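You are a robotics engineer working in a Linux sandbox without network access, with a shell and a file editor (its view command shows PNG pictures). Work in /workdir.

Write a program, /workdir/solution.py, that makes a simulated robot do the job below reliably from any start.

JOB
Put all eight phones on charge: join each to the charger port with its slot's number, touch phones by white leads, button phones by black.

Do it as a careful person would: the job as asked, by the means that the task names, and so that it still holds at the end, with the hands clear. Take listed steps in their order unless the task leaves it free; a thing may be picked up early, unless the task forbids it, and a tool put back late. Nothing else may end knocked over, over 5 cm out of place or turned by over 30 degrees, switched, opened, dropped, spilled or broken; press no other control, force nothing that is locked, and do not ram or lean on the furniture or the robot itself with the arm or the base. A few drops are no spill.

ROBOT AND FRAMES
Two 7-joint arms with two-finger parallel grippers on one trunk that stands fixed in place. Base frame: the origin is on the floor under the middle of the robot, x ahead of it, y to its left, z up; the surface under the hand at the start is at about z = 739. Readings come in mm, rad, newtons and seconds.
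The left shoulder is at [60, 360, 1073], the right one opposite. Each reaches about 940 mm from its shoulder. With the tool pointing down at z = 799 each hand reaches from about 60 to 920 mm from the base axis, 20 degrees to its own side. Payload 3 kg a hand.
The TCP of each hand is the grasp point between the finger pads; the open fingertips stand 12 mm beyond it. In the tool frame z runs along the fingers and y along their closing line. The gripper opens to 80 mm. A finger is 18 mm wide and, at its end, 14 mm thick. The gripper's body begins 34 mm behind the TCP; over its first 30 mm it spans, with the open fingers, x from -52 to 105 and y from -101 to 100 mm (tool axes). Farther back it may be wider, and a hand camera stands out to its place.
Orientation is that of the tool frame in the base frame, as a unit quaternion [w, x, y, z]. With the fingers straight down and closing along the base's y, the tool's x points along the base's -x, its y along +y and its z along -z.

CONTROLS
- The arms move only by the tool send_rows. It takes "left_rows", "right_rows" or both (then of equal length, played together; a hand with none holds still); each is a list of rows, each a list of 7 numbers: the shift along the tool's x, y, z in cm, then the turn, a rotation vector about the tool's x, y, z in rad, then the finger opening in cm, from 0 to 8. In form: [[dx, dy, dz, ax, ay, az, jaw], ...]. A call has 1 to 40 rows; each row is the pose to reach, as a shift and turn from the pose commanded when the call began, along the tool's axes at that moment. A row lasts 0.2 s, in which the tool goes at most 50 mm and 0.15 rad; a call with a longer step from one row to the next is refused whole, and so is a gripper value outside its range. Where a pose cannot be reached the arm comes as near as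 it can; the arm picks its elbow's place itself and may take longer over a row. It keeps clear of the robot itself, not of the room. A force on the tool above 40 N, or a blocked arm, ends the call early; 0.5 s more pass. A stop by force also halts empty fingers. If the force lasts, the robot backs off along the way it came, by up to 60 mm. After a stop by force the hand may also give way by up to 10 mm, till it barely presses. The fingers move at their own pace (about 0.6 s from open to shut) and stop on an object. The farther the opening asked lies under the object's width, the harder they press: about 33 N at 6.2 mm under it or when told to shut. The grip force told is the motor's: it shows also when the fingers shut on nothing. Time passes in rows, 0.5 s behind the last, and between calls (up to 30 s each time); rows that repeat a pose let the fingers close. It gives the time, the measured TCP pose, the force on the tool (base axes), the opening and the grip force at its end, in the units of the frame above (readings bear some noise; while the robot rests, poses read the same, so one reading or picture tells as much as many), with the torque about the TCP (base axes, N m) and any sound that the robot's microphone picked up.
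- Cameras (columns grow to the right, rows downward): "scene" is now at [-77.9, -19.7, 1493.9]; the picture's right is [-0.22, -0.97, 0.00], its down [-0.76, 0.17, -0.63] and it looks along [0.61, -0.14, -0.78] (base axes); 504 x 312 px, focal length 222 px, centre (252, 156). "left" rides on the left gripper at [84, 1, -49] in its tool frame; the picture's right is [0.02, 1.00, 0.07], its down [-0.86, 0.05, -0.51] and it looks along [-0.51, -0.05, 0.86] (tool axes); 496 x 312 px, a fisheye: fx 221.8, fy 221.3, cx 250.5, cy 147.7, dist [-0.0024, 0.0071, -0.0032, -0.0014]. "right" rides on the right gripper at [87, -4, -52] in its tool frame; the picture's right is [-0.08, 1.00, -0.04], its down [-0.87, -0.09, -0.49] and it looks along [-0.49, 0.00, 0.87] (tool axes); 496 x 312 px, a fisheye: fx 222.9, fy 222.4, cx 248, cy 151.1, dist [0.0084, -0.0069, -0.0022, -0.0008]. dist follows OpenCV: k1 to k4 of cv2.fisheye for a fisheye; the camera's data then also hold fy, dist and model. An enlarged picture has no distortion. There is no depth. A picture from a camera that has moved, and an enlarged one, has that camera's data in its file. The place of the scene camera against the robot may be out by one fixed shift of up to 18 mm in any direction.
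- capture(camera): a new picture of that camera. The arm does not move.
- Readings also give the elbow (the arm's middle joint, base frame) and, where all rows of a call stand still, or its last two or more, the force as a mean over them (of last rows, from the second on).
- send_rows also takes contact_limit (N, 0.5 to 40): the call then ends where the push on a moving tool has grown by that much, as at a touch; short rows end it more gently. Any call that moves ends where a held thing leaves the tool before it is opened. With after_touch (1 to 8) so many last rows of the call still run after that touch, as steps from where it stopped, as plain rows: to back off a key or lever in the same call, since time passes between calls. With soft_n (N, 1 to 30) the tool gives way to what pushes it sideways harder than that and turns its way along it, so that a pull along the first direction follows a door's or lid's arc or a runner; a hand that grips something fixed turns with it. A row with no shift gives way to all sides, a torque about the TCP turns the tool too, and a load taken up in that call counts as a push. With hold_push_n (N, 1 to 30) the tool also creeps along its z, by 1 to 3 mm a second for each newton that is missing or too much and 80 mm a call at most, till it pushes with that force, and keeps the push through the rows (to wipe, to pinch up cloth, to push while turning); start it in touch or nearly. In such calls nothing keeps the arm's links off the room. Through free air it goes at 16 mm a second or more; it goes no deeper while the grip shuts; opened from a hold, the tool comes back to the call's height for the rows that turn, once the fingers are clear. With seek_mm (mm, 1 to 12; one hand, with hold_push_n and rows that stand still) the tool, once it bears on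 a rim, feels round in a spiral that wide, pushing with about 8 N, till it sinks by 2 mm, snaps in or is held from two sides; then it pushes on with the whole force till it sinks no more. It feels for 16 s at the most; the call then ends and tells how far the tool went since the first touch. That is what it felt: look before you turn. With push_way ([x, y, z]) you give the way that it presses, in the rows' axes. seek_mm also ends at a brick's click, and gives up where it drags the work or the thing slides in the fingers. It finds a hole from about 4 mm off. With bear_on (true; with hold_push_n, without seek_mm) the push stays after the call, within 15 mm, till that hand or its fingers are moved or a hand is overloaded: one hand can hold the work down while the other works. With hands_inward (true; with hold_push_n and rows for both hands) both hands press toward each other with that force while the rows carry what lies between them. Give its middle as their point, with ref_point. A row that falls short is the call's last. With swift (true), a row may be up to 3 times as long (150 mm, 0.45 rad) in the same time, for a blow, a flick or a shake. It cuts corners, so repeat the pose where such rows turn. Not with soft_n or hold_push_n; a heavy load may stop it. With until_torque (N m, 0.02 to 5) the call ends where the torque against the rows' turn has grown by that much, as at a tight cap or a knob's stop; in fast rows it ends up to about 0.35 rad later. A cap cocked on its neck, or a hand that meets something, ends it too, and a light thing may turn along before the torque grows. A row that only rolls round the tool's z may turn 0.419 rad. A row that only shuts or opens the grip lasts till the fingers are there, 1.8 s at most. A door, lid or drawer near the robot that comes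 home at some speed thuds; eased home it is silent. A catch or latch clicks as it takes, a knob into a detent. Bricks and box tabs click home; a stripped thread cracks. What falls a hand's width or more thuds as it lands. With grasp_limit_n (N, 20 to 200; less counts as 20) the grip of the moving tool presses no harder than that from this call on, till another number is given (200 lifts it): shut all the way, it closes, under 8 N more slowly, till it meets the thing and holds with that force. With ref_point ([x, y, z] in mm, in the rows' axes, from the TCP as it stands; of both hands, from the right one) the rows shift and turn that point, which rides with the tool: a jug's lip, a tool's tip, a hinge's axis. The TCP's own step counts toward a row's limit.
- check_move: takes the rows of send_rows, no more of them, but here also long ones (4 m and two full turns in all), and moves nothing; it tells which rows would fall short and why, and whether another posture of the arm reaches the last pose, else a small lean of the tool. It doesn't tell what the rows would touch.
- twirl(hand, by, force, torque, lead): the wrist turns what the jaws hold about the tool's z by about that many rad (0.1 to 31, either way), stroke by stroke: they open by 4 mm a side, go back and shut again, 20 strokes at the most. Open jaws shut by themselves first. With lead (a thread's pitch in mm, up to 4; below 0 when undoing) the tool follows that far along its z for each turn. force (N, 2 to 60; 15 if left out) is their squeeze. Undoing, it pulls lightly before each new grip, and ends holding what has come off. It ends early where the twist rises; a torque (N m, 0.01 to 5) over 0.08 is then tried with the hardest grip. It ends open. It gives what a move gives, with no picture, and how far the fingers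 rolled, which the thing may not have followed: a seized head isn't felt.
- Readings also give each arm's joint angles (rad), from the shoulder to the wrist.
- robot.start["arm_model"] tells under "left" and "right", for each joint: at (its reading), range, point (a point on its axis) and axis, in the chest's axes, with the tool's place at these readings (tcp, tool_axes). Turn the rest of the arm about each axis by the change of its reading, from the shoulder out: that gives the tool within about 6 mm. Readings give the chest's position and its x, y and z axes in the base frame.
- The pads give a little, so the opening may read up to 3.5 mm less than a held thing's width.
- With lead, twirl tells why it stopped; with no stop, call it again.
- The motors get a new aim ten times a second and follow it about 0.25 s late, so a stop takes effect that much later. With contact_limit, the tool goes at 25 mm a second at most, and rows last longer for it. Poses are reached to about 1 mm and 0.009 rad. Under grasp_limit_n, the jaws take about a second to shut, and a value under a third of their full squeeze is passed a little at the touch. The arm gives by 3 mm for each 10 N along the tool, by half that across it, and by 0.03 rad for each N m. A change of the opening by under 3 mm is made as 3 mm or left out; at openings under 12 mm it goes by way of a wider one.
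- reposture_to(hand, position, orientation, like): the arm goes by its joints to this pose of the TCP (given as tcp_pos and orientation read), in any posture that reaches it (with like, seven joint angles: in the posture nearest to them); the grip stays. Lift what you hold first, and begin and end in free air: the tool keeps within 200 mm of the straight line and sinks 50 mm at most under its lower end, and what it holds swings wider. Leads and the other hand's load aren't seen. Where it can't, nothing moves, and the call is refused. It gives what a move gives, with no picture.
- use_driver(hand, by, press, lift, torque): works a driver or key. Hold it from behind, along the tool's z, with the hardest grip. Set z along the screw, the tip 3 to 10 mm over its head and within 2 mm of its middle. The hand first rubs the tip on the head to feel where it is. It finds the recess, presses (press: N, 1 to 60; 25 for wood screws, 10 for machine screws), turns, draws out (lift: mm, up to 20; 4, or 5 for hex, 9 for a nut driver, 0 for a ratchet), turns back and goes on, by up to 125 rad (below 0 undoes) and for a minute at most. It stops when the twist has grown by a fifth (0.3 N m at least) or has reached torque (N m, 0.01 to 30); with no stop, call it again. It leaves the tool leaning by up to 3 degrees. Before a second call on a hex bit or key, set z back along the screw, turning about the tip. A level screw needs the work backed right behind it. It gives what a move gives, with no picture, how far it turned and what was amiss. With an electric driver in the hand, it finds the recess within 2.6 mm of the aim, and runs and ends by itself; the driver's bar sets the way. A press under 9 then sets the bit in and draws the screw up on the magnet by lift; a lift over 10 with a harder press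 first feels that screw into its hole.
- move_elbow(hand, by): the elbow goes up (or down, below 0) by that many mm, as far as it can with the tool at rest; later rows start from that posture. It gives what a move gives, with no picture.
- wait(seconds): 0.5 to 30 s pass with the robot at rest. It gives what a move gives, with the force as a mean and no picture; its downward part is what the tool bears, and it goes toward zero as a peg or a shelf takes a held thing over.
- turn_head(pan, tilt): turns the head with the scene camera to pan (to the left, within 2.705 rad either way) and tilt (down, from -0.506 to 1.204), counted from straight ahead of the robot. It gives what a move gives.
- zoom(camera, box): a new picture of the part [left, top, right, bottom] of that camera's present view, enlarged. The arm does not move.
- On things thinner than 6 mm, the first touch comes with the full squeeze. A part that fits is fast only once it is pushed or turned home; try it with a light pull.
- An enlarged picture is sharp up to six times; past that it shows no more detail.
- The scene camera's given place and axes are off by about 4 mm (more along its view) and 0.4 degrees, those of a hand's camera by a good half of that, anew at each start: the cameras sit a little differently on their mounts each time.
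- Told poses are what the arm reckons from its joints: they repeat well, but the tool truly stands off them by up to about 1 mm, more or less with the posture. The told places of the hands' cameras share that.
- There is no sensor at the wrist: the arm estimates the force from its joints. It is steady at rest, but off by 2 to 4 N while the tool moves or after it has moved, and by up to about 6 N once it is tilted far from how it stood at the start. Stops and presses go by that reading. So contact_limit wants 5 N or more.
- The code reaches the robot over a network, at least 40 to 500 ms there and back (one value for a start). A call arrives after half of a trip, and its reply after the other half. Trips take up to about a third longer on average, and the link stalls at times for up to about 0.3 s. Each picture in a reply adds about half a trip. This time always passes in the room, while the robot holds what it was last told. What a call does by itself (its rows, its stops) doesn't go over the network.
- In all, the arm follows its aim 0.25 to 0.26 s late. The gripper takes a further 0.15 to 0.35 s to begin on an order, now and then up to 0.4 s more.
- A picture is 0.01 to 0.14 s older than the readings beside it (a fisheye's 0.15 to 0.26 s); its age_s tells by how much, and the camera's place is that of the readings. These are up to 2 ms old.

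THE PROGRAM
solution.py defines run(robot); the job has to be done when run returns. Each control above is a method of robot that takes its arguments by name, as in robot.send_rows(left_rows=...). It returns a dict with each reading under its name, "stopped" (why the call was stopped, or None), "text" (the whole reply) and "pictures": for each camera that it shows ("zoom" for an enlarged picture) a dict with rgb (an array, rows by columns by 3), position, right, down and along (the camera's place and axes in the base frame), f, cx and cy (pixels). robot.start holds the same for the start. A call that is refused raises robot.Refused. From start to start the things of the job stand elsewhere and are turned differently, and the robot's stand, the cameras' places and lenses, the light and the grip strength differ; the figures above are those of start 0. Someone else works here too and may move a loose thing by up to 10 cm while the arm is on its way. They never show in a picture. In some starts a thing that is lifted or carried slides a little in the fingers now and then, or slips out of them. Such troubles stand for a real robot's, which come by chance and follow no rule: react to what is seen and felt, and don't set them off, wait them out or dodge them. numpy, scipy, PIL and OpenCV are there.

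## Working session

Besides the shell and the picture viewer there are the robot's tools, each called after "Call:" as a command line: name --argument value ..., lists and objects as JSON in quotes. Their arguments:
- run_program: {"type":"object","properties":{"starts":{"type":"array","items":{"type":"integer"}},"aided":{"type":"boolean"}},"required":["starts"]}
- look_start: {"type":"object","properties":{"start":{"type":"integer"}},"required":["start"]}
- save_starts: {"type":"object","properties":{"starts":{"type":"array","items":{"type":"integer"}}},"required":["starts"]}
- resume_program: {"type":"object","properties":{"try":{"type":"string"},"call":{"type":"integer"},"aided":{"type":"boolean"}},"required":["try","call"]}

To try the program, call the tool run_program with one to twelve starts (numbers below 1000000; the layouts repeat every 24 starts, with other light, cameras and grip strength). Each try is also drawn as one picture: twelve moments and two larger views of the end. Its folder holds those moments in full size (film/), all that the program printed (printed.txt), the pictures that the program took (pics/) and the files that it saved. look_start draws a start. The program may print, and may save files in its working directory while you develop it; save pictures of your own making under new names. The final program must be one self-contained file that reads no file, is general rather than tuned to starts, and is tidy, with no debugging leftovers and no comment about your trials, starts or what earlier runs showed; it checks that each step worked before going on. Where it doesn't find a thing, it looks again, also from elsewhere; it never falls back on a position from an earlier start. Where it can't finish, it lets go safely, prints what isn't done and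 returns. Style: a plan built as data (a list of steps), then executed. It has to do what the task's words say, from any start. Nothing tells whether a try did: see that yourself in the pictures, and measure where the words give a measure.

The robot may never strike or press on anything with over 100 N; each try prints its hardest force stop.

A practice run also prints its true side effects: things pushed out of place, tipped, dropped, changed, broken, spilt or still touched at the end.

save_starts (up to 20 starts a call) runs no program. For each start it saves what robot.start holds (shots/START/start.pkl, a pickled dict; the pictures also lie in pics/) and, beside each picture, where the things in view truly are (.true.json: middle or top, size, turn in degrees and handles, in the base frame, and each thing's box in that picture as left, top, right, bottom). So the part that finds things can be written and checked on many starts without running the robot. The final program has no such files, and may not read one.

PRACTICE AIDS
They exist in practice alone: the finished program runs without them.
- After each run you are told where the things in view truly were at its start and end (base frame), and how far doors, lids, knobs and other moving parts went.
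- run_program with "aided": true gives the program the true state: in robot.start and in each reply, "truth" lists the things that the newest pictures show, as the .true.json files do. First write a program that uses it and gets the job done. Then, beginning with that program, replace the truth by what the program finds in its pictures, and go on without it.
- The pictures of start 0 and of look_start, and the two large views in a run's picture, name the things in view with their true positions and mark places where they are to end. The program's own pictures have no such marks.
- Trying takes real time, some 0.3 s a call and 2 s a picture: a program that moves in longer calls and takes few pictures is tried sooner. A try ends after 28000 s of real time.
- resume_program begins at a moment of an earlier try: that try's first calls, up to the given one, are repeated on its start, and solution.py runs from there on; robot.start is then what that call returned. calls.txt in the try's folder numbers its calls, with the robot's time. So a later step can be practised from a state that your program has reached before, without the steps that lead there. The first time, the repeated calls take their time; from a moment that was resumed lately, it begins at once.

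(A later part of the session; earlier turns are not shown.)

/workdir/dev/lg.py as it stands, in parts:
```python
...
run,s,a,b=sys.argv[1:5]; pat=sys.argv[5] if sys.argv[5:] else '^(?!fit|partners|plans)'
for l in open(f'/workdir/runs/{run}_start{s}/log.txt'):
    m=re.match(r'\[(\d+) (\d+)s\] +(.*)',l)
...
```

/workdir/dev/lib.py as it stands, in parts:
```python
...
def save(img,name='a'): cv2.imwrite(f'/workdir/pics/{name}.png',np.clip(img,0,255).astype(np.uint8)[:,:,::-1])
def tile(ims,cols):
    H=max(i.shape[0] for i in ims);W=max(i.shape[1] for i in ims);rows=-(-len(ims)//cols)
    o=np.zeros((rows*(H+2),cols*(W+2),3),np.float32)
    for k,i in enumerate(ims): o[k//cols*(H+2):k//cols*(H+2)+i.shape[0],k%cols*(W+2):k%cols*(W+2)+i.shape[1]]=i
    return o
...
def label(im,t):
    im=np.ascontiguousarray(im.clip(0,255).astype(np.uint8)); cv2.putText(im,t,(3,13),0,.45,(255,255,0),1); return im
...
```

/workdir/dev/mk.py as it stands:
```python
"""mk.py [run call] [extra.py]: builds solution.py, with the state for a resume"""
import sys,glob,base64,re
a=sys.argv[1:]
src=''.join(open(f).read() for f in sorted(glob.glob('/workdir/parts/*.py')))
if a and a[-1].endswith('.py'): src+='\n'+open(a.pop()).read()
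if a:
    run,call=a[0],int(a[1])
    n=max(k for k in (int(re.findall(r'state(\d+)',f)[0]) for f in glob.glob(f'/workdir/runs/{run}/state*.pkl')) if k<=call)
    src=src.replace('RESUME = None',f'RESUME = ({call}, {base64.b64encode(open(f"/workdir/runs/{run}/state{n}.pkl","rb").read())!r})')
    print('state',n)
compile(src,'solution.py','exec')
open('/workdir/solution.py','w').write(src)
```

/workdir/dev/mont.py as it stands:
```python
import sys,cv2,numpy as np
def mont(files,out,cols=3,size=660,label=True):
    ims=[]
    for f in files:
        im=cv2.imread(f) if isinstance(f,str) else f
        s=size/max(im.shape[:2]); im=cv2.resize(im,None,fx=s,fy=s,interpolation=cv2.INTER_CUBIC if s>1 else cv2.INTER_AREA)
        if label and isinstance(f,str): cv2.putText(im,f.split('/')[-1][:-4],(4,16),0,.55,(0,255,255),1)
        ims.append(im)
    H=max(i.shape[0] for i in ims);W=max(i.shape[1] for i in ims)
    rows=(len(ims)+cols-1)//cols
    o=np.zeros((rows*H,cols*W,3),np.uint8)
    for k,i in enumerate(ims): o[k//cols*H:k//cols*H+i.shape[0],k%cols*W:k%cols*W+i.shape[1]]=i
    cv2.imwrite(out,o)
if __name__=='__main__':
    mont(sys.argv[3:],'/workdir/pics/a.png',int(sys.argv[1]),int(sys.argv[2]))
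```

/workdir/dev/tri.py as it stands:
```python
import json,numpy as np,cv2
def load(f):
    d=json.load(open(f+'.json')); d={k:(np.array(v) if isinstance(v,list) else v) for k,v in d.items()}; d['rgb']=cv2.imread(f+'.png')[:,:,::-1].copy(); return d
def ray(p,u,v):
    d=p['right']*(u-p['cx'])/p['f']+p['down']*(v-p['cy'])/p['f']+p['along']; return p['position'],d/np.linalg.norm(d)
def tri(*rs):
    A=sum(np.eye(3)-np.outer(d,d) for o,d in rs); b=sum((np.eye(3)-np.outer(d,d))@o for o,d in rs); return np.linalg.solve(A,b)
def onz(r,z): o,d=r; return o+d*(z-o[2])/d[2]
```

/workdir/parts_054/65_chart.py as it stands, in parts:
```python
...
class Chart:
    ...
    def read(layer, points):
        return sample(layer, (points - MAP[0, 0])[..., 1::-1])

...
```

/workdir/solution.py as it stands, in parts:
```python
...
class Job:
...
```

Call:
run_program --starts '[108,109,110,111,112,113,114,115,116,117,118,119]' --aided false

```text
start 108: the program ran to its end; ended at 3449 s after 1912 calls; force stops 0; side effects: none; picture: runs/054_start108/film.png
truly, at the start (base frame, mm): charging lead middle [577.0, 214.0, 747.0]; charger plug middle [547.0, 107.0, 750.0], turned 175.0 degrees; phone plug middle [589.0, 105.0, 749.0], turned 175.0 degrees; charging lead middle [742.0, 192.0, 747.0]; charger plug middle [705.0, 88.0, 750.0], turned 171.0 degrees; phone plug middle [746.0, 82.0, 749.0], turned 171.0 degrees; charging lead middle [500.0, -434.0, 747.0]; charger plug middle [507.0, -324.0, 750.0], turned -15.0 degrees; phone plug middle [548.0, -336.0, 749.0], turned -15.0 degrees; charging lead middle [687.0, -367.0, 747.0]; charging lead middle [438.0, 195.0, 748.0]; charger plug middle [387.0, 97.0, 750.0], turned 163.0 degrees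; phone plug middle [426.0, 82.0, 750.0], turned 163.0 degrees; charging lead middle [509.0, 245.0, 748.0]; charger plug middle [460.0, 146.0, 750.0], turned 165.0 degrees; phone plug middle [500.0, 133.0, 750.0], turned 165.0 degrees
truly, at the end (base frame, mm): charging lead middle [563.0, -225.0, 871.0]; charger plug middle [498.0, -115.0, 787.0], turned -96.0 degrees; phone plug middle [645.0, -277.0, 919.0], turned 81.0 degrees; charging lead middle [575.0, -156.0, 870.0]; charger plug middle [502.0, -85.0, 787.0], turned -96.0 degrees; phone plug middle [654.0, -190.0, 919.0], turned 83.0 degrees; charging lead middle [572.0, -111.0, 869.0]; charger plug middle [504.0, -55.0, 787.0], turned -95.0 degrees; phone plug middle [664.0, -104.0, 919.0], turned -98.0 degrees; charging lead middle [589.0, -62.0, 891.0]; phone plug middle [673.0, -16.0, 919.0], turned -97.0 degrees; charging lead middle [533.0, -257.0, 837.0]; charger plug middle [485.0, -234.0, 787.0], turned -96.0 degrees; phone plug middle [573.0, -270.0, 881.0], turned 83.0 degrees; charging lead middle [534.0, -235.0, 840.0]; charger plug middle [488.0, -204.0, 787.0], turned -97.0 degrees

start 109: the program ran to its end; ended at 3133 s after 1845 calls; force stops 0; side effects: none; picture: runs/054_start109/film.png
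truly, at the start (base frame, mm): charging lead middle [605.0, 112.0, 745.0]; charger plug middle [606.0, 1.0, 746.0], turned -168.0 degrees; phone plug middle [646.0, 11.0, 745.0], turned -166.0 degrees; charging lead middle [751.0, 119.0, 743.0]; charger plug middle [767.0, 9.0, 746.0], turned -161.0 degrees; phone plug middle [807.0, 24.0, 745.0], turned -161.0 degrees; charging lead middle [564.0, -484.0, 745.0]; charger plug middle [574.0, -373.0, 746.0], turned -22.0 degrees; phone plug middle [613.0, -390.0, 745.0], turned -22.0 degrees; charging lead middle [717.0, -542.0, 743.0]; charger plug middle [729.0, -432.0, 746.0], turned -17.0 degrees; phone plug middle [769.0, -446.0, 745.0], turned -17.0 degrees; charging lead middle [500.0, 31.0, 744.0]; charger plug middle [431.0, -56.0, 746.0], turned 152.0 degrees; phone plug middle [467.0, -78.0, 746.0], turned 152.0 degrees; charging lead middle [560.0, 145.0, 744.0]
truly, at the end (base frame, mm): charging lead middle [629.0, -192.0, 886.0]; charger plug middle [555.0, -139.0, 783.0], turned 86.0 degrees; phone plug middle [711.0, -239.0, 915.0], turned 86.0 degrees; charging lead middle [623.0, -275.0, 879.0]; charger plug middle [552.0, -169.0, 783.0], turned 86.0 degrees; phone plug middle [705.0, -327.0, 915.0], turned 87.0 degrees; charging lead middle [632.0, -97.0, 846.0]; charger plug middle [558.0, -79.0, 783.0], turned -94.0 degrees; phone plug middle [723.0, -63.0, 916.0], turned -96.0 degrees; charging lead middle [637.0, -133.0, 854.0]; charger plug middle [556.0, -110.0, 783.0], turned -94.0 degrees; phone plug middle [717.0, -151.0, 915.0], turned -97.0 degrees; charging lead middle [592.0, -310.0, 833.0]; charger plug middle [544.0, -288.0, 783.0], turned -94.0 degrees; phone plug middle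 [633.0, -321.0, 877.0], turned 86.0 degrees; charging lead middle [596.0, -280.0, 841.0]

start 110: the program ran to its end; ended at 5750 s after 3190 calls; force stops 0; side effects: none; picture: runs/054_start110/film.png
truly, at the start (base frame, mm): charging lead middle [538.0, 218.0, 751.0]; charger plug middle [502.0, 114.0, 750.0], turned 174.0 degrees; phone plug middle [544.0, 112.0, 749.0], turned 174.0 degrees; charging lead middle [542.0, 283.0, 747.0]; charger plug middle [557.0, 173.0, 750.0], turned -161.0 degrees; phone plug middle [597.0, 188.0, 749.0], turned -161.0 degrees; charging lead middle [507.0, -450.0, 747.0]; charger plug middle [499.0, -339.0, 750.0], turned -6.0 degrees; phone plug middle [540.0, -345.0, 749.0], turned -6.0 degrees; charging lead middle [659.0, -365.0, 747.0]; charging lead middle [310.0, 194.0, 747.0]; charger plug middle [318.0, 83.0, 750.0], turned -165.0 degrees; phone plug middle [359.0, 92.0, 750.0], turned -165.0 degrees; charging lead middle [446.0, 292.0, 747.0]; charger plug middle [437.0, 182.0, 750.0], turned -174.0 degrees; phone plug middle [479.0, 184.0, 750.0], turned -174.0 degrees
truly, at the end (base frame, mm): charging lead middle [532.0, -110.0, 875.0]; charger plug middle [461.0, -38.0, 787.0], turned 90.0 degrees; phone plug middle [625.0, -127.0, 919.0], turned 88.0 degrees; charging lead middle [551.0, -170.0, 865.0]; charger plug middle [461.0, -68.0, 787.0], turned -90.0 degrees; phone plug middle [625.0, -215.0, 919.0], turned 87.0 degrees; charging lead middle [546.0, -62.0, 878.0]; charger plug middle [461.0, -8.0, 787.0], turned -89.0 degrees; phone plug middle [625.0, -39.0, 919.0], turned -93.0 degrees; charging lead middle [546.0, 22.0, 872.0]; charger plug middle [461.0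, 22.0, 787.0], turned -89.0 degrees; phone plug middle [625.0, 49.0, 920.0], turned 87.0 degrees; charging lead middle [510.0, -211.0, 839.0]; charger plug middle [461.0, -189.0, 787.0], turned -90.0 degrees; phone plug middle [553.0, -215.0, 881.0], turned 87.0 degrees; charging lead middle [487.0, -164.0, 831.0]
Not done: secure 8 (the plug does not feel home)
Not done: secure 7 (the plug does not feel home)
Not done: secure 6 (the plug does not feel home)
Not done: secure 5 (the plug does not feel home)
Not done: secure 4 (the plug does not feel home)
Not done: secure 3 (the plug does not feel home)
Not done: secure 2 (the plug does not feel home)
Not done: secure 1 (the plug does not feel home)

start 111: the program ran to its end; ended at 3026 s after 1867 calls; force stops 0; side effects: none; picture: runs/054_start111/film.png
truly, at the start (base frame, mm): charging lead middle [504.0, 279.0, 746.0]; charger plug middle [439.0, 189.0, 748.0], turned 155.0 degrees; phone plug middle [477.0, 172.0, 747.0], turned 155.0 degrees; charging lead middle [607.0, 270.0, 746.0]; charger plug middle [561.0, 169.0, 748.0], turned 166.0 degrees; phone plug middle [602.0, 160.0, 747.0], turned 166.0 degrees; charging lead middle [463.0, -377.0, 746.0]; charger plug middle [442.0, -267.0, 748.0], turned 0.0 degrees; phone plug middle [484.0, -270.0, 747.0], turned 0.0 degrees; charging lead middle [535.0, -423.0, 746.0]; charger plug middle [536.0, -312.0, 748.0], turned -11.0 degrees; phone plug middle [577.0, -321.0, 747.0], turned -11.0 degrees; charging lead middle [309.0, 309.0, 748.0]; charger plug middle [274.0, 206.0, 748.0], turned 167.0 degrees; phone plug middle [314.0, 194.0, 748.0], turned 167.0 degrees; charging lead middle [313.0, 211.0, 746.0]
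truly, at the end (base frame, mm): charging lead middle [488.0, -162.0, 872.0]; charger plug middle [404.0, -63.0, 785.0], turned -88.0 degrees; phone plug middle [571.0, -205.0, 917.0], turned 89.0 degrees; charging lead middle [476.0, -91.0, 864.0]; charger plug middle [404.0, -32.0, 785.0], turned -89.0 degrees; phone plug middle [570.0, -118.0, 918.0], turned 91.0 degrees; charging lead middle [486.0, 5.0, 894.0]; charger plug middle [402.0, 28.0, 785.0], turned -88.0 degrees; phone plug middle [565.0, 59.0, 918.0], turned -90.0 degrees; charging lead middle [486.0, -54.0, 883.0]; charger plug middle [402.0, -2.0, 785.0], turned -87.0 degrees; phone plug middle [567.0, -29.0, 918.0], turned -90.0 degrees; charging lead middle [420.0, -146.0, 848.0]; charger plug middle [406.0, -153.0, 786.0], turned 92.0 degrees; phone plug middle [498.0, -118.0, 880.0], turned -92.0 degrees; charging lead middle [446.0, -229.0, 846.0]

start 112: the program ran to its end; ended at 2882 s after 1866 calls; force stops 1, the hardest at 40 N; side effects: none; picture: runs/054_start112/film.png
truly, at the start (base frame, mm): charging lead middle [653.0, 168.0, 742.0]; charger plug middle [584.0, 81.0, 744.0], turned 161.0 degrees; phone plug middle [646.0, 54.0, 743.0], turned 163.0 degrees; charging lead middle [752.0, 61.0, 741.0]; charger plug middle [768.0, -48.0, 744.0], turned -161.0 degrees; phone plug middle [807.0, -33.0, 743.0], turned -161.0 degrees; charging lead middle [579.0, -504.0, 742.0]; charger plug middle [567.0, -395.0, 744.0], turned -4.0 degrees; phone plug middle [608.0, -400.0, 743.0], turned -4.0 degrees; charging lead middle [721.0, -585.0, 741.0]; charger plug middle [692.0, -478.0, 744.0], turned 4.0 degrees; phone plug middle [734.0, -476.0,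 743.0], turned 4.0 degrees; charging lead middle [477.0, 74.0, 741.0]; charger plug middle [453.0, -35.0, 744.0], turned 178.0 degrees; phone plug middle [495.0, -38.0, 744.0], turned 178.0 degrees; charging lead middle [595.0, 107.0, 741.0]
truly, at the end (base frame, mm): charging lead middle [609.0, -288.0, 858.0]; charger plug middle [543.0, -181.0, 781.0], turned 84.0 degrees; phone plug middle [691.0, -344.0, 913.0], turned 81.0 degrees; charging lead middle [613.0, -211.0, 846.0]; charger plug middle [547.0, -151.0, 781.0], turned -96.0 degrees; phone plug middle [700.0, -257.0, 913.0], turned 81.0 degrees; charging lead middle [614.0, -93.0, 867.0]; charger plug middle [553.0, -92.0, 781.0], turned -96.0 degrees; phone plug middle [716.0, -81.0, 913.0], turned -97.0 degrees; charging lead middle [637.0, -153.0, 850.0]; charger plug middle [550.0, -121.0, 781.0], turned -96.0 degrees; phone plug middle [709.0, -170.0, 914.0], turned -99.0 degrees; charging lead middle [570.0, -319.0, 833.0]; charger plug middle [531.0, -300.0, 781.0], turned -96.0 degrees; phone plug middle [619.0, -336.0, 875.0], turned 84.0 degrees; charging lead middle [589.0, -291.0, 842.0]

start 113: the program ran to its end; ended at 3086 s after 1922 calls; force stops 0; side effects: none; picture: runs/054_start113/film.png
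truly, at the start (base frame, mm): charging lead middle [495.0, 235.0, 742.0]; charger plug middle [473.0, 131.0, 745.0], turned 176.0 degrees; phone plug middle [488.0, 126.0, 744.0], turned 173.0 degrees; charging lead middle [662.0, 115.0, 742.0]; phone plug middle [683.0, 8.0, 744.0], turned -180.0 degrees; charging lead middle [486.0, -421.0, 742.0]; charger plug middle [476.0, -310.0, 745.0], turned -5.0 degrees; phone plug middle [517.0, -316.0, 744.0], turned -5.0 degrees; charging lead middle [681.0, -288.0, 742.0]; phone plug middle [690.0, -179.0, 744.0], turned 7.0 degrees; charging lead middle [252.0, 152.0, 742.0]; charger plug middle [260.0, 41.0, 745.0], turned -165.0 degrees; phone plug middle [301.0, 50.0, 745.0], turned -165.0 degrees; charging lead middle [413.0, 176.0, 742.0]; charger plug middle [350.0, 83.0, 745.0], turned 156.0 degrees; phone plug middle [388.0, 68.0, 745.0], turned 159.0 degrees
truly, at the end (base frame, mm): charging lead middle [504.0, -190.0, 871.0]; charger plug middle [424.0, -90.0, 782.0], turned -86.0 degrees; phone plug middle [599.0, -223.0, 915.0], turned 92.0 degrees; charging lead middle [499.0, -120.0, 863.0]; charger plug middle [422.0, -60.0, 782.0], turned -86.0 degrees; phone plug middle [592.0, -137.0, 914.0], turned 94.0 degrees; charging lead middle [504.0, -82.0, 870.0]; charger plug middle [419.0, -31.0, 782.0], turned -84.0 degrees; phone plug middle [585.0, -49.0, 914.0], turned -86.0 degrees; charging lead middle [495.0, -36.0, 893.0]; charger plug middle [417.0, 0.0, 782.0], turned -85.0 degrees; phone plug middle [578.0, 39.0, 914.0], turned 94.0 degrees; charging lead middle [482.0, -226.0, 834.0]; charger plug middle [433.0, -210.0, 782.0], turned -85.0 degrees; phone plug middle [527.0, -229.0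, 876.0], turned 94.0 degrees; charging lead middle [479.0, -200.0, 838.0]

start 114: the program ran to its end; ended at 2972 s after 1855 calls; force stops 0; side effects: none; picture: runs/054_start114/film.png
truly, at the start (base frame, mm): charging lead middle [626.0, 145.0, 742.0]; charger plug middle [586.0, 41.0, 744.0], turned 170.0 degrees; phone plug middle [628.0, 35.0, 743.0], turned 170.0 degrees; charging lead middle [780.0, 42.0, 742.0]; phone plug middle [801.0, -66.0, 743.0], turned -180.0 degrees; charging lead middle [551.0, -495.0, 742.0]; charger plug middle [559.0, -379.0, 744.0], turned -13.0 degrees; phone plug middle [600.0, -403.0, 743.0], turned -8.0 degrees; charging lead middle [716.0, -438.0, 742.0]; charging lead middle [462.0, 158.0, 742.0]; charger plug middle [412.0, 59.0, 744.0], turned 164.0 degrees; phone plug middle [451.0, 45.0, 744.0], turned 164.0 degrees; charging lead middle [470.0, 60.0, 742.0]; charger plug middle [425.0, -42.0, 744.0], turned -164.0 degrees; phone plug middle [466.0, -33.0, 744.0], turned -164.0 degrees; charging lead middle [343.0, -453.0, 741.0]
truly, at the end (base frame, mm): charging lead middle [610.0, -270.0, 854.0]; charger plug middle [533.0, -164.0, 781.0], turned -94.0 degrees; phone plug middle [685.0, -323.0, 913.0], turned 83.0 degrees; charging lead middle [601.0, -216.0, 878.0]; charger plug middle [535.0, -134.0, 782.0], turned -94.0 degrees; phone plug middle [692.0, -235.0, 913.0], turned 85.0 degrees; charging lead middle [614.0, -126.0, 866.0]; charger plug middle [538.0, -103.0, 781.0], turned -95.0 degrees; phone plug middle [698.0, -147.0, 913.0], turned -96.0 degrees; charging lead middle [612.0, -74.0, 866.0]; charger plug middle [541.0, -73.0, 781.0], turned -94.0 degrees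; phone plug middle [705.0, -59.0, 913.0], turned -96.0 degrees; charging lead middle [526.0, -314.0, 853.0]; charger plug middle [523.0, -283.0, 781.0], turned -94.0 degrees; phone plug middle [613.0, -316.0, 876.0], turned 82.0 degrees; charging lead middle [584.0, -222.0, 838.0]

start 115: the program ran to its end; ended at 2929 s after 1823 calls; force stops 0; side effects: none; picture: runs/054_start115/film.png
truly, at the start (base frame, mm): charging lead middle [565.0, 191.0, 746.0]; charger plug middle [534.0, 92.0, 749.0], turned -180.0 degrees; phone plug middle [571.0, 78.0, 748.0], turned -179.0 degrees; charging lead middle [733.0, 202.0, 746.0]; charger plug middle [696.0, 98.0, 749.0], turned 171.0 degrees; phone plug middle [737.0, 93.0, 748.0], turned 171.0 degrees; charging lead middle [483.0, -439.0, 746.0]; charger plug middle [482.0, -329.0, 749.0], turned -10.0 degrees; phone plug middle [523.0, -337.0, 748.0], turned -10.0 degrees; charging lead middle [656.0, -487.0, 746.0]; charger plug middle [658.0, -377.0, 749.0], turned -12.0 degrees; phone plug middle [699.0, -386.0, 748.0], turned -12.0 degrees; charging lead middle [333.0, 99.0, 746.0]; charger plug middle [355.0, -9.0, 749.0], turned -158.0 degrees; phone plug middle [395.0, 4.0, 749.0], turned -158.0 degrees; charging lead middle [475.0, 175.0, 746.0]
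truly, at the end (base frame, mm): charging lead middle [529.0, -221.0, 873.0]; charger plug middle [469.0, -107.0, 786.0], turned -96.0 degrees; phone plug middle [617.0, -271.0, 918.0], turned 82.0 degrees; charging lead middle [555.0, -150.0, 854.0]; charger plug middle [474.0, -78.0, 786.0], turned -96.0 degrees; phone plug middle [626.0, -184.0, 918.0], turned 83.0 degrees; charging lead middle [556.0, -114.0, 870.0]; charger plug middle [477.0, -48.0, 786.0], turned -95.0 degrees; phone plug middle [635.0, -97.0, 918.0], turned -96.0 degrees; charging lead middle [556.0, -23.0, 876.0]; charger plug middle [481.0, -18.0, 786.0], turned -96.0 degrees; phone plug middle [646.0, -10.0, 919.0], turned -97.0 degrees; charging lead middle [503.0, -249.0, 838.0]; charger plug middle [457.0, -227.0, 786.0], turned -96.0 degrees; phone plug middle [544.0, -264.0, 880.0], turned 83.0 degrees; charging lead middle [504.0, -226.0, 842.0]

start 116: the program ran to its end; ended at 2912 s after 1817 calls; force stops 0; side effects: none; picture: runs/054_start116/film.png
truly, at the start (base frame, mm): charging lead middle [427.0, 264.0, 741.0]; charger plug middle [441.0, 156.0, 743.0], turned -161.0 degrees; phone plug middle [481.0, 166.0, 742.0], turned -160.0 degrees; charging lead middle [544.0, 240.0, 740.0]; charger plug middle [548.0, 129.0, 743.0], turned -167.0 degrees; phone plug middle [589.0, 140.0, 742.0], turned -167.0 degrees; charging lead middle [509.0, -492.0, 740.0]; charger plug middle [460.0, -393.0, 743.0], turned 16.0 degrees; phone plug middle [500.0, -382.0, 742.0], turned 16.0 degrees; charging lead middle [572.0, -463.0, 740.0]; charger plug middle [546.0, -356.0, 743.0], turned 3.0 degrees; phone plug middle [588.0, -355.0, 742.0],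 turned 3.0 degrees; charging lead middle [275.0, 90.0, 741.0]; charger plug middle [279.0, -21.0, 743.0], turned -167.0 degrees; phone plug middle [320.0, -14.0, 743.0], turned -167.0 degrees; charging lead middle [374.0, 211.0, 741.0]
truly, at the end (base frame, mm): charging lead middle [507.0, -197.0, 853.0]; charger plug middle [415.0, -95.0, 780.0], turned -89.0 degrees; phone plug middle [581.0, -238.0, 912.0], turned 89.0 degrees; charging lead middle [495.0, -116.0, 863.0]; charger plug middle [414.0, -65.0, 780.0], turned -89.0 degrees; phone plug middle [580.0, -150.0, 913.0], turned 89.0 degrees; charging lead middle [492.0, -31.0, 891.0]; phone plug middle [575.0, 26.0, 912.0], turned -89.0 degrees; charging lead middle [487.0, -59.0, 865.0]; charger plug middle [414.0, -35.0, 780.0], turned -88.0 degrees; phone plug middle [578.0, -63.0, 912.0], turned -91.0 degrees; charging lead middle [470.0, -238.0, 832.0]; charger plug middle [418.0, -215.0, 780.0], turned -89.0 degrees; phone plug middle [509.0, -240.0, 874.0], turned -178.0 degrees; charging lead middle [480.0, -194.0, 836.0]; charger plug middle [417.0, -185.0, 780.0], turned -89.0 degrees

start 117: the program ran to its end; ended at 5060 s after 3691 calls; force stops 2, the hardest at 40 N; side effects: none; picture: runs/054_start117/film.png
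truly, at the start (base frame, mm): charging lead middle [463.0, 297.0, 739.0]; charger plug middle [473.0, 187.0, 742.0], turned -164.0 degrees; phone plug middle [513.0, 200.0, 741.0], turned -164.0 degrees; charging lead middle [613.0, 208.0, 739.0]; charger plug middle [659.0, 105.0, 742.0], turned -135.0 degrees; phone plug middle [688.0, 135.0, 741.0], turned -135.0 degrees; charging lead middle [560.0, -388.0, 740.0]; charger plug middle [519.0, -287.0, 742.0], turned 9.0 degrees; phone plug middle [560.0, -276.0, 741.0], turned 10.0 degrees; charging lead middle [647.0, -395.0, 739.0]; charger plug middle [638.0, -284.0, 742.0], turned -6.0 degrees; phone plug middle [680.0, -290.0, 741.0], turned -6.0 degrees; charging lead middle [327.0, 161.0, 739.0]; charger plug middle [308.0, 52.0, 742.0], turned -179.0 degrees; phone plug middle [350.0, 50.0, 742.0], turned -179.0 degrees; charging lead middle [363.0, 300.0, 739.0]
truly, at the end (base frame, mm): charging lead middle [544.0, -53.0, 857.0]; charger plug middle [453.0, -1.0, 779.0], turned -84.0 degrees; phone plug middle [626.0, -72.0, 911.0], turned 95.0 degrees; charging lead middle [542.0, 18.0, 860.0]; charger plug middle [450.0, 29.0, 779.0], turned -84.0 degrees; phone plug middle [616.0, 16.0, 911.0], turned 95.0 degrees; charging lead middle [535.0, -131.0, 871.0]; charger plug middle [456.0, -31.0, 779.0], turned -83.0 degrees; phone plug middle [635.0, -159.0, 911.0], turned 95.0 degrees; charging lead middle [514.0, 50.0, 864.0]; charger plug middle [447.0, 59.0, 779.0], turned -83.0 degrees; phone plug middle [607.0, 103.0, 911.0], turned 95.0 degrees; charging lead middle [473.0, 48.0, 796.0]; charger plug middle [460.0, -59.0, 779.0], turned 96.0 degrees; phone plug middle [374.0, 54.0,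 742.0], turned -174.0 degrees; charging lead middle [466.0, -12.0, 813.0]
Not done: connect 8 (the fingers met something above the bench)

start 118: the program ran to its end; ended at 2942 s after 1840 calls; force stops 0; side effects: none; picture: runs/054_start118/film.png
truly, at the start (base frame, mm): charging lead middle [586.0, 210.0, 752.0]; charger plug middle [543.0, 107.0, 754.0], turned 168.0 degrees; phone plug middle [585.0, 100.0, 754.0], turned 168.0 degrees; charging lead middle [791.0, 192.0, 752.0]; charger plug middle [739.0, 106.0, 754.0], turned 142.0 degrees; phone plug middle [772.0, 81.0, 754.0], turned 142.0 degrees; charging lead middle [532.0, -433.0, 752.0]; charger plug middle [503.0, -326.0, 754.0], turned 4.0 degrees; phone plug middle [545.0, -324.0, 754.0], turned 4.0 degrees; charging lead middle [656.0, -476.0, 752.0]; charger plug middle [585.0, -392.0, 754.0], turned 30.0 degrees; phone plug middle [622.0, -372.0, 754.0], turned 30.0 degrees; charging lead middle [400.0, 301.0, 752.0]; charger plug middle [394.0, 210.0, 754.0], turned 169.0 degrees; phone plug middle [435.0, 200.0, 755.0], turned 169.0 degrees; charging lead middle [348.0, 127.0, 752.0]
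truly, at the end (base frame, mm): charging lead middle [550.0, -200.0, 878.0]; charger plug middle [487.0, -89.0, 792.0], turned -94.0 degrees; phone plug middle [638.0, -248.0, 924.0], turned 83.0 degrees; charging lead middle [567.0, -122.0, 871.0]; charger plug middle [489.0, -59.0, 792.0], turned -94.0 degrees; phone plug middle [645.0, -160.0, 924.0], turned -93.0 degrees; charging lead middle [588.0, -24.0, 887.0]; charger plug middle [493.0, 1.0, 792.0], turned -94.0 degrees; phone plug middle [659.0, 16.0, 924.0], turned -95.0 degrees; charging lead middle [570.0, -88.0, 888.0]; charger plug middle [491.0, -29.0, 792.0], turned -93.0 degrees; phone plug middle [651.0, -73.0, 924.0], turned -95.0 degrees; charging lead middle [523.0, -209.0, 845.0]; charger plug middle [480.0, -178.0, 792.0], turned -95.0 degrees; phone plug middle [573.0, -155.0, 886.0], turned -95.0 degrees; charging lead middle [525.0, -226.0, 842.0]

start 119: the program ran to its end; ended at 3604 s after 1975 calls; force stops 1, the hardest at 46 N; side effects: none; picture: runs/054_start119/film.png
truly, at the start (base frame, mm): charging lead middle [417.0, 117.0, 742.0]; charger plug middle [453.0, 16.0, 744.0], turned -145.0 degrees; phone plug middle [494.0, 34.0, 744.0], turned -149.0 degrees; charging lead middle [672.0, 110.0, 742.0]; charger plug middle [659.0, 0.0, 744.0], turned -176.0 degrees; phone plug middle [701.0, 4.0, 744.0], turned -176.0 degrees; charging lead middle [518.0, -499.0, 742.0]; charger plug middle [488.0, -393.0, 744.0], turned 5.0 degrees; phone plug middle [530.0, -390.0, 744.0], turned 5.0 degrees; charging lead middle [650.0, -501.0, 742.0]; charger plug middle [663.0, -391.0, 744.0], turned -18.0 degrees; phone plug middle [703.0, -405.0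, 744.0], turned -18.0 degrees; charging lead middle [356.0, 92.0, 746.0]; charger plug middle [320.0, -10.0, 744.0], turned 170.0 degrees; phone plug middle [361.0, -20.0, 745.0], turned 170.0 degrees; charging lead middle [332.0, 174.0, 743.0]
truly, at the end (base frame, mm): charging lead middle [505.0, -255.0, 866.0]; charger plug middle [430.0, -156.0, 782.0], turned -87.0 degrees; phone plug middle [603.0, -292.0, 914.0], turned 91.0 degrees; charging lead middle [504.0, -176.0, 861.0]; charger plug middle [428.0, -126.0, 782.0], turned -87.0 degrees; phone plug middle [597.0, -205.0, 914.0], turned 91.0 degrees; charging lead middle [507.0, -109.0, 852.0]; charger plug middle [427.0, -97.0, 782.0], turned -87.0 degrees; phone plug middle [593.0, -117.0, 914.0], turned -88.0 degrees; charging lead middle [488.0, -58.0, 869.0]; charger plug middle [425.0, -66.0, 782.0], turned -87.0 degrees; phone plug middle [587.0, -29.0, 914.0], turned -87.0 degrees; charging lead middle [493.0, -210.0, 839.0]; charger plug middle [436.0, -246.0, 781.0], turned 94.0 degrees; phone plug middle [525.0, -209.0, 876.0], turned 93.0 degrees; charging lead middle [494.0, -261.0, 847.0]
```

```bash
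cd /workdir; ls runs/054_start117 runs/054_start117/film | head -40; ls runs/054_start117/pics | wc -l; sed -n '1,6p' runs/054_start117/calls.txt | cut -c1-250; grep -n -i "stop" runs/054_start117/calls.txt | head -30 | cut -c1-220
```

```text
runs/054_start117:
calls.txt
film
film.png
pics
printed.txt
solution.py

runs/054_start117/film:
00_0s.png
01_112s.png
02_217s.png
03_511s.png
04_868s.png
05_1315s.png
06_1794s.png
07_2455s.png
08_3017s.png
09_3707s.png
10_4325s.png
11_5060s.png
1666
1 2.2 s reposture_to
2 5.3 s reposture_to
3 5.4 s zoom
4 8.0 s reposture_to
5 9.1 s reposture_to
6 9.2 s zoom
```

View /workdir/runs/054_start117/film.png

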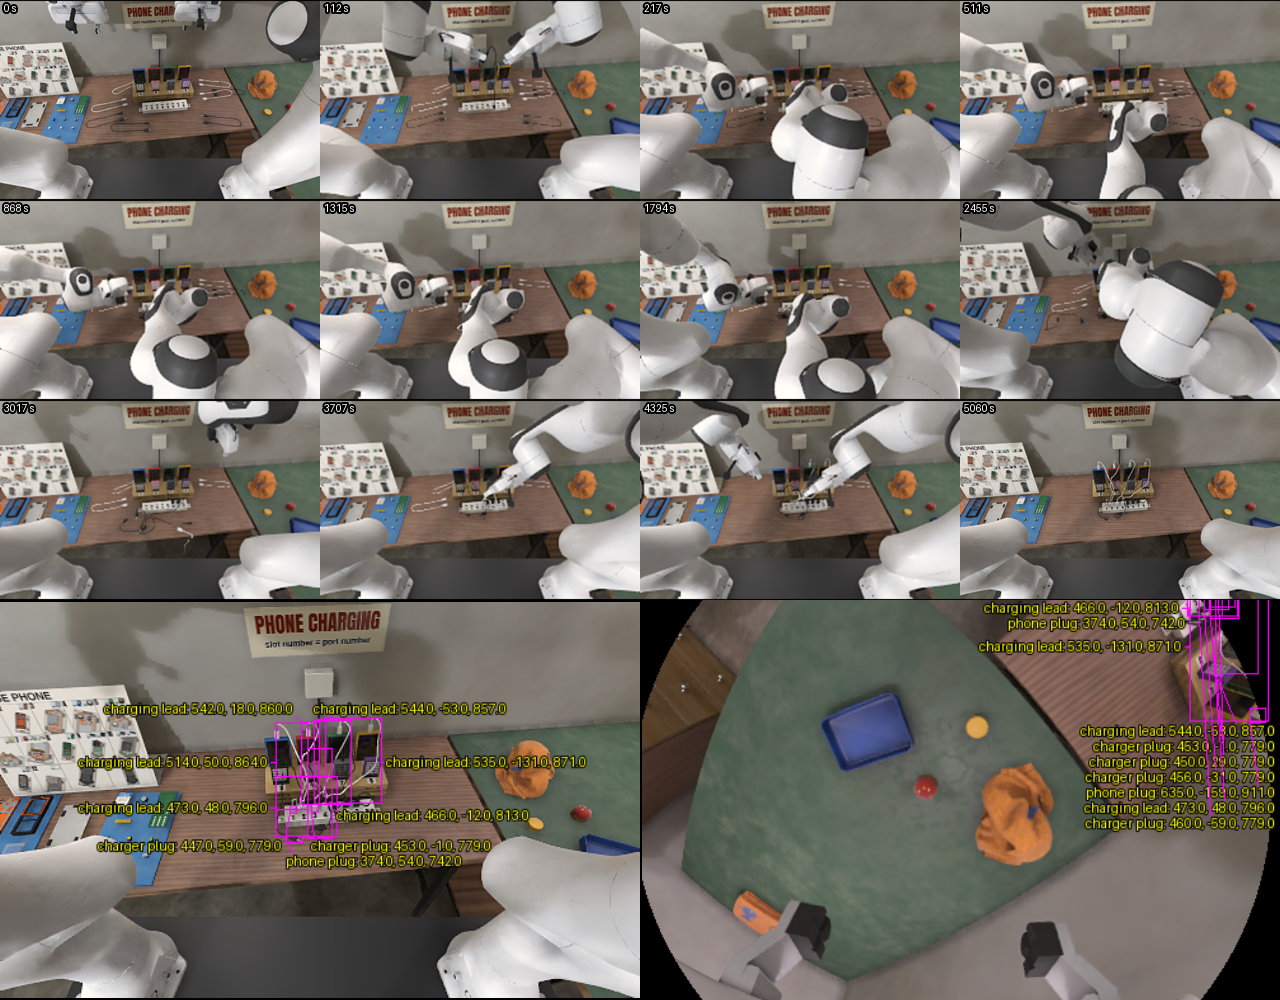

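```bash
cd /workdir && cat parts/60_station.py
```

```text
# ---------------------------------------------------------------- finding the station

def find_station(robot, arms):
    """Find the charger with the head's camera, turning the head if need be."""
    pan, tilt = robot.start["head pan, tilt"]
    size = vec(*robot.start["pictures"]["scene"]["rgb"].shape[1::-1])
    box = np.r_[size // 4, 3 * size // 4].astype(int).tolist()
    for aside, lower in ((0, 0), (0.4, 0), (-0.4, 0), (0, 0.25), (0, -0.25), (0.8, 0), (-0.8, 0)):
        if aside or lower:
            robot.turn_head(pan=pan + aside, tilt=min(tilt + lower, 1.2))
        view = View(robot.zoom(camera="scene", box=box)["pictures"]["zoom"], BASE)
        likeness, frame = match_charger(view, vec(500, -50, BENCH_HEIGHT), (220, 450),
                                        np.radians(span(24, 3)), [0], 3)
        if likeness > 0.65:
            for arm in arms:
                arm.set_frame(frame)
            return
    raise Setback("the charger is nowhere to be seen")


def find_rim(view, place, rim, limits):
    """Where the mouth of a port or socket shows near its place, and how plainly."""
    shift, score = fit_outline([view], lambda view, shifts: place + rim + shifts[:, None, None], limits, limits.max())
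    return place + shift, score


def sight_station(arm):
    """Pictures of the ports and sockets with the hand turned several ways."""
    stands = [(vec(20, 0, 290), attitude(np.pi, 0.2)), (vec(60, 0, 260), attitude(np.pi, 0)),
              (vec(110, 0, 270), attitude(arm.side * 1.9, 0.3)),
              (vec(110, 0, 270), attitude(-arm.side * 1.9, 0.3)),
              (vec(30, 0, 250), attitude(np.pi, -0.6))]
    sights = [(CHARGER_TOP * EZ, 130), (vec(128, 88, 144), 85), (vec(128, -88, 144), 85)]
    likeness, pictures = 0.0, []
    arm.other.park()
    for stand in stands:
        if not any(arm.travel(arm.postures([shifted(stand, aside * arm.side * EY)]), FIXTURES)
                   for aside in (0, 50, 100, 150)):
            continue
        if likeness < 0.65:
            likeness, frame = match_charger(arm.look(CHARGER_TOP * EZ, 190), 0 * EZ, (50, 50),
                                            np.radians(span(4, 0.5)), span(21, 3), 2)
            arm.set_frame(nested(arm.frame, frame) if likeness >= 0.65 else arm.frame)
        else:
            pictures += [arm.look(middle, radius).picture for middle, radius in sights
                         if unit(arm.camera_place - middle)[2] > 0.55]
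    return pictures


def fit_station(arms, pictures, reach):
    """Fit the bench frame and the seats of the hands' cameras to the ports and sockets.

    Returns the places of the sockets and the usual miss.
    """
    first_frame, sightings = arms[-1].frame, []
    for hand, arm in enumerate(arms):
        for picture in pictures[hand]:
            view = View(picture, arm.frame, arm.mount_error)
            for index, (place, rim) in enumerate(LANDMARKS):
                if view.shows(place, 25) and unit(view.place - place)[2] > 0.55:
                    found, score = find_rim(view, place, rim, vec(reach, reach, 0))
                    if score > 0.4:
                        sightings.append((hand, picture, index, view.pixels(found), view.scale(found)))
        if sum(sighting[0] == hand for sighting in sightings) < 12:
            raise Setback(f"the {arm.name} hand sees too little of the station")

    def misfit(values):
        frame = nested(first_frame, (values[:3], turn(EZ * values[3] / 300)))
        mount_errors = values[4:16].reshape(2, 6) / (1, 1, 1, 300, 300, 300)
        places = np.array([place for place, _ in LANDMARKS])
        places[8:] = places[8:] @ turn(EZ * values[16] / 300) + values[17:]
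        misses = [(View(picture, frame, mount_errors[hand]).pixels(places[index]) - pixel) / scale
                  for hand, picture, index, pixel, scale in sightings]
        doubts = values[4:] * np.r_[([0.25] * 3 + [0.5] * 3) * 2, [0.8] * 4]
        return np.r_[np.ravel(misses), doubts], frame, mount_errors, places

    best = least_squares(lambda values: misfit(values)[0], np.zeros(20), loss="soft_l1", f_scale=0.3)
    misses, frame, mount_errors, places = misfit(best.x)
    for arm, arm.mount_error in zip(arms, mount_errors):
        arm.set_frame(frame)
    note("calibrated", len(sightings), np.median(np.abs(misses)), (np.abs(misses) > 1.5).sum(), best.x, frame[0], rotvec_of(frame[1])[2])  # dev
    return dict(zip(SOCKETS, places[8:])), np.median(np.abs(misses))


def calibrate(arms):
    """Settle the bench frame with the hands' cameras; returns the places of the sockets."""
    pictures = [sight_station(arm) for arm in arms]
    fit_station(arms, pictures, 9)
    sockets, miss = fit_station(arms, pictures, 3)
    if miss > 0.7:
        raise Setback("the pictures of the station do not agree")
    return sockets
```

```bash
cd /workdir && cat dev/zv.py; python - <<'E'
import itertools
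L=[l.split() for l in open('/workdir/runs/054_start117/calls.txt')]
s=''
for k,g in itertools.groupby(L[:420],key=lambda c:c[3]):
    g=list(g); s+=(f' {g[0][0]}:' if k=='zoom' else '')+k[0]+(str(len(g)) if len(g)>1 else '')
print(s)
E
python dev/zv.py 054 6 250 117:$(python - <<'E'
L=[l.split() for l in open('/workdir/runs/054_start117/calls.txt')]
z=[c[0] for c in L if c[3]=='zoom' and float(c[1])>115][:24]
print(','.join(z))
E
)
```

```text
"""zv.py RUN COLS SIZE start:call,call: the latest enlarged pictures up to these calls"""
exec(open('/workdir/dev/lib.py').read())
run,cols,size=sys.argv[1],int(sys.argv[2]),int(sys.argv[3]); ims=[]
for a in sys.argv[4:]:
    s,cs=a.split(':'); r=f'{run}_start{s}'
    z=[t[0] for t in trace(r) if t[1]=='zoom']
    files=sorted(glob.glob(f'/workdir/runs/{r}/pics/*_zoom.png'),key=lambda f:int(os.path.basename(f).split('_')[0])); files=files[len(files)-len(z):]
    for c in (cs.split(',') if cs!='all' else z):
        n=max(k for k in z if k<=int(c)); im=cv2.imread(files[z.index(n)])[:,:,::-1]; k=size/max(im.shape[:2])
        ims.append(label(255*(cv2.resize(im,None,fx=k,fy=k,interpolation=cv2.INTER_AREA)/255.)**.7,f'{s}:{n}'))
save(tile(ims,cols))
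r2 3:zr2 6:zr 8:z3r 12:z3r2 17:z3r 21:zr3 25:zr 27:z3r 31:z3r 35:z3r 39:zr3 43:z9rc2s 56:zs 58:zs7r14cs5r12s2r2 102:zs 104:z2s2 108:z2s11 121:z2s2 125:z2s12 139:z2s2 143:z2s12 157:z2s2 161:z2s12 175:z2s2 179:z2s12 193:z2s2 197:z2s 200:z2s 203:z2s12 217:z2s2 221:z2s 224:z2s12 238:z2s2 242:z2s12 256:z2s2 260:z2s11r10s5r3 291:z8r2c2s 304:zs 306:zs7r14cs5r12s2r2 350:zs 352:z2s2 356:z2s2 360:z2s2 364:z2s13 379:z2s2 383:z2s 386:z2s 389:z2s20 411:z2s2 415:z2s 418:z2sTraceback (most recent call last):
  File "/workdir/dev/zv.py", line 6, in <module>
    z=[t[0] for t in trace(r) if t[1]=='zoom']
                     ~~~~~^^^
  File "<string>", line 61, in trace
FileNotFoundError: [Errno 2] No such file or directory: '/workdir/runs/054_start117/trace.pkl'
```

View /workdir/pics/a.png

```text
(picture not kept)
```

```bash
cd /workdir && cat > dev/zc.py <<'E'
"""zc.py RUN COLS SIZE start:call,call: like zv.py, for tries of the clean build"""
exec(open('/workdir/dev/lib.py').read())
run,cols,size=sys.argv[1],int(sys.argv[2]),int(sys.argv[3]); ims=[]
for a in sys.argv[4:]:
    s,cs=a.split(':'); r=f'/workdir/runs/{run}_start{s}'
    z=[int(l.split()[0]) for l in open(r+'/calls.txt') if l.split()[3]=='zoom']
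    files=sorted(glob.glob(r+'/pics/*_zoom.png'),key=lambda f:int(os.path.basename(f).split('_')[0])); print(len(z),len(files))
    for c in cs.split(','):
        n=max(k for k in z if k<=int(c)); im=cv2.imread(files[z.index(n)])[:,:,::-1]; k=size/max(im.shape[:2])
        ims.append(label(255*(cv2.resize(im,None,fx=k,fy=k,interpolation=cv2.INTER_AREA)/255.)**.7,f'{s}:{n}'))
save(tile(ims,cols))
E
python dev/zc.py 054 6 250 117:102,104,105,108,109,121,122,125,126,143,144,161,162,179,180,197,198,200,201,356,357,360,361,364
```

```text
830 830
```

View /workdir/pics/a.png

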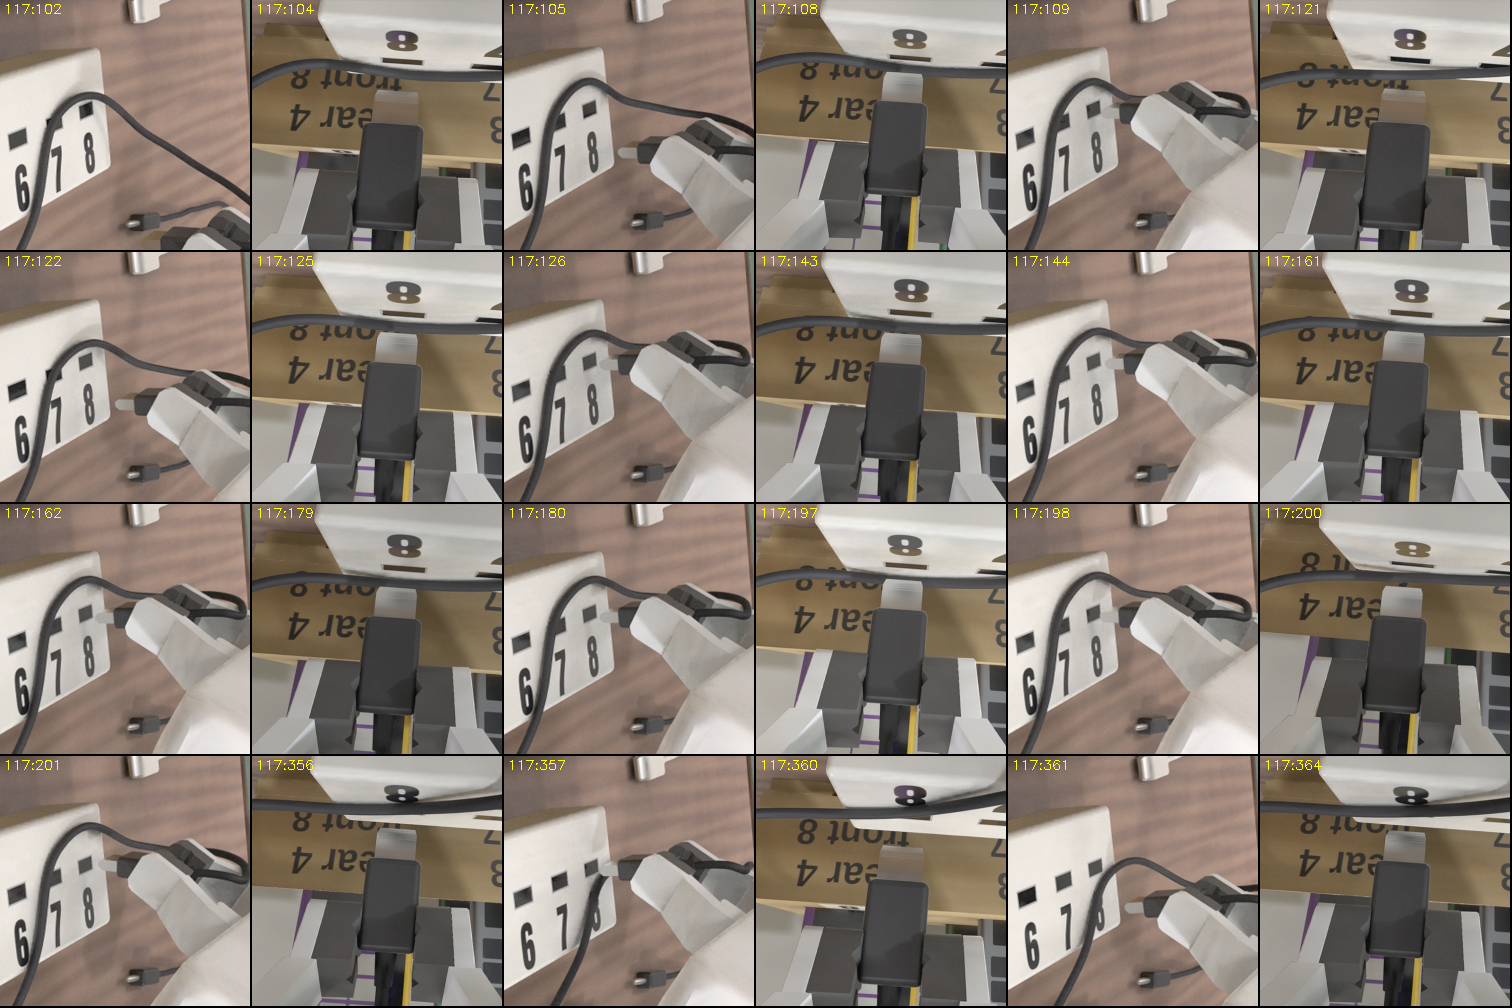

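```bash
cd /workdir && cp solution.py solution_054.txt && cat > dev/x_first.py <<'E'
PLAN = [("clear_view",), ("find_station",), ("calibrate",), ("plug_charger", 8), ("secure", 8)]
TRIES = 1
PROBES = PROBES[:3]
Job.dev_looks = Job.dev_shots = lambda self: None
def run(robot, run=run):
    run(robot)
    raise RuntimeError("diagnostic build: stops here on purpose")
E
python dev/mk.py dev/x_first.py; tail -3 solution.py
```

```text
def run(robot, run=run):
    run(robot)
    raise RuntimeError("diagnostic build: stops here on purpose")
```

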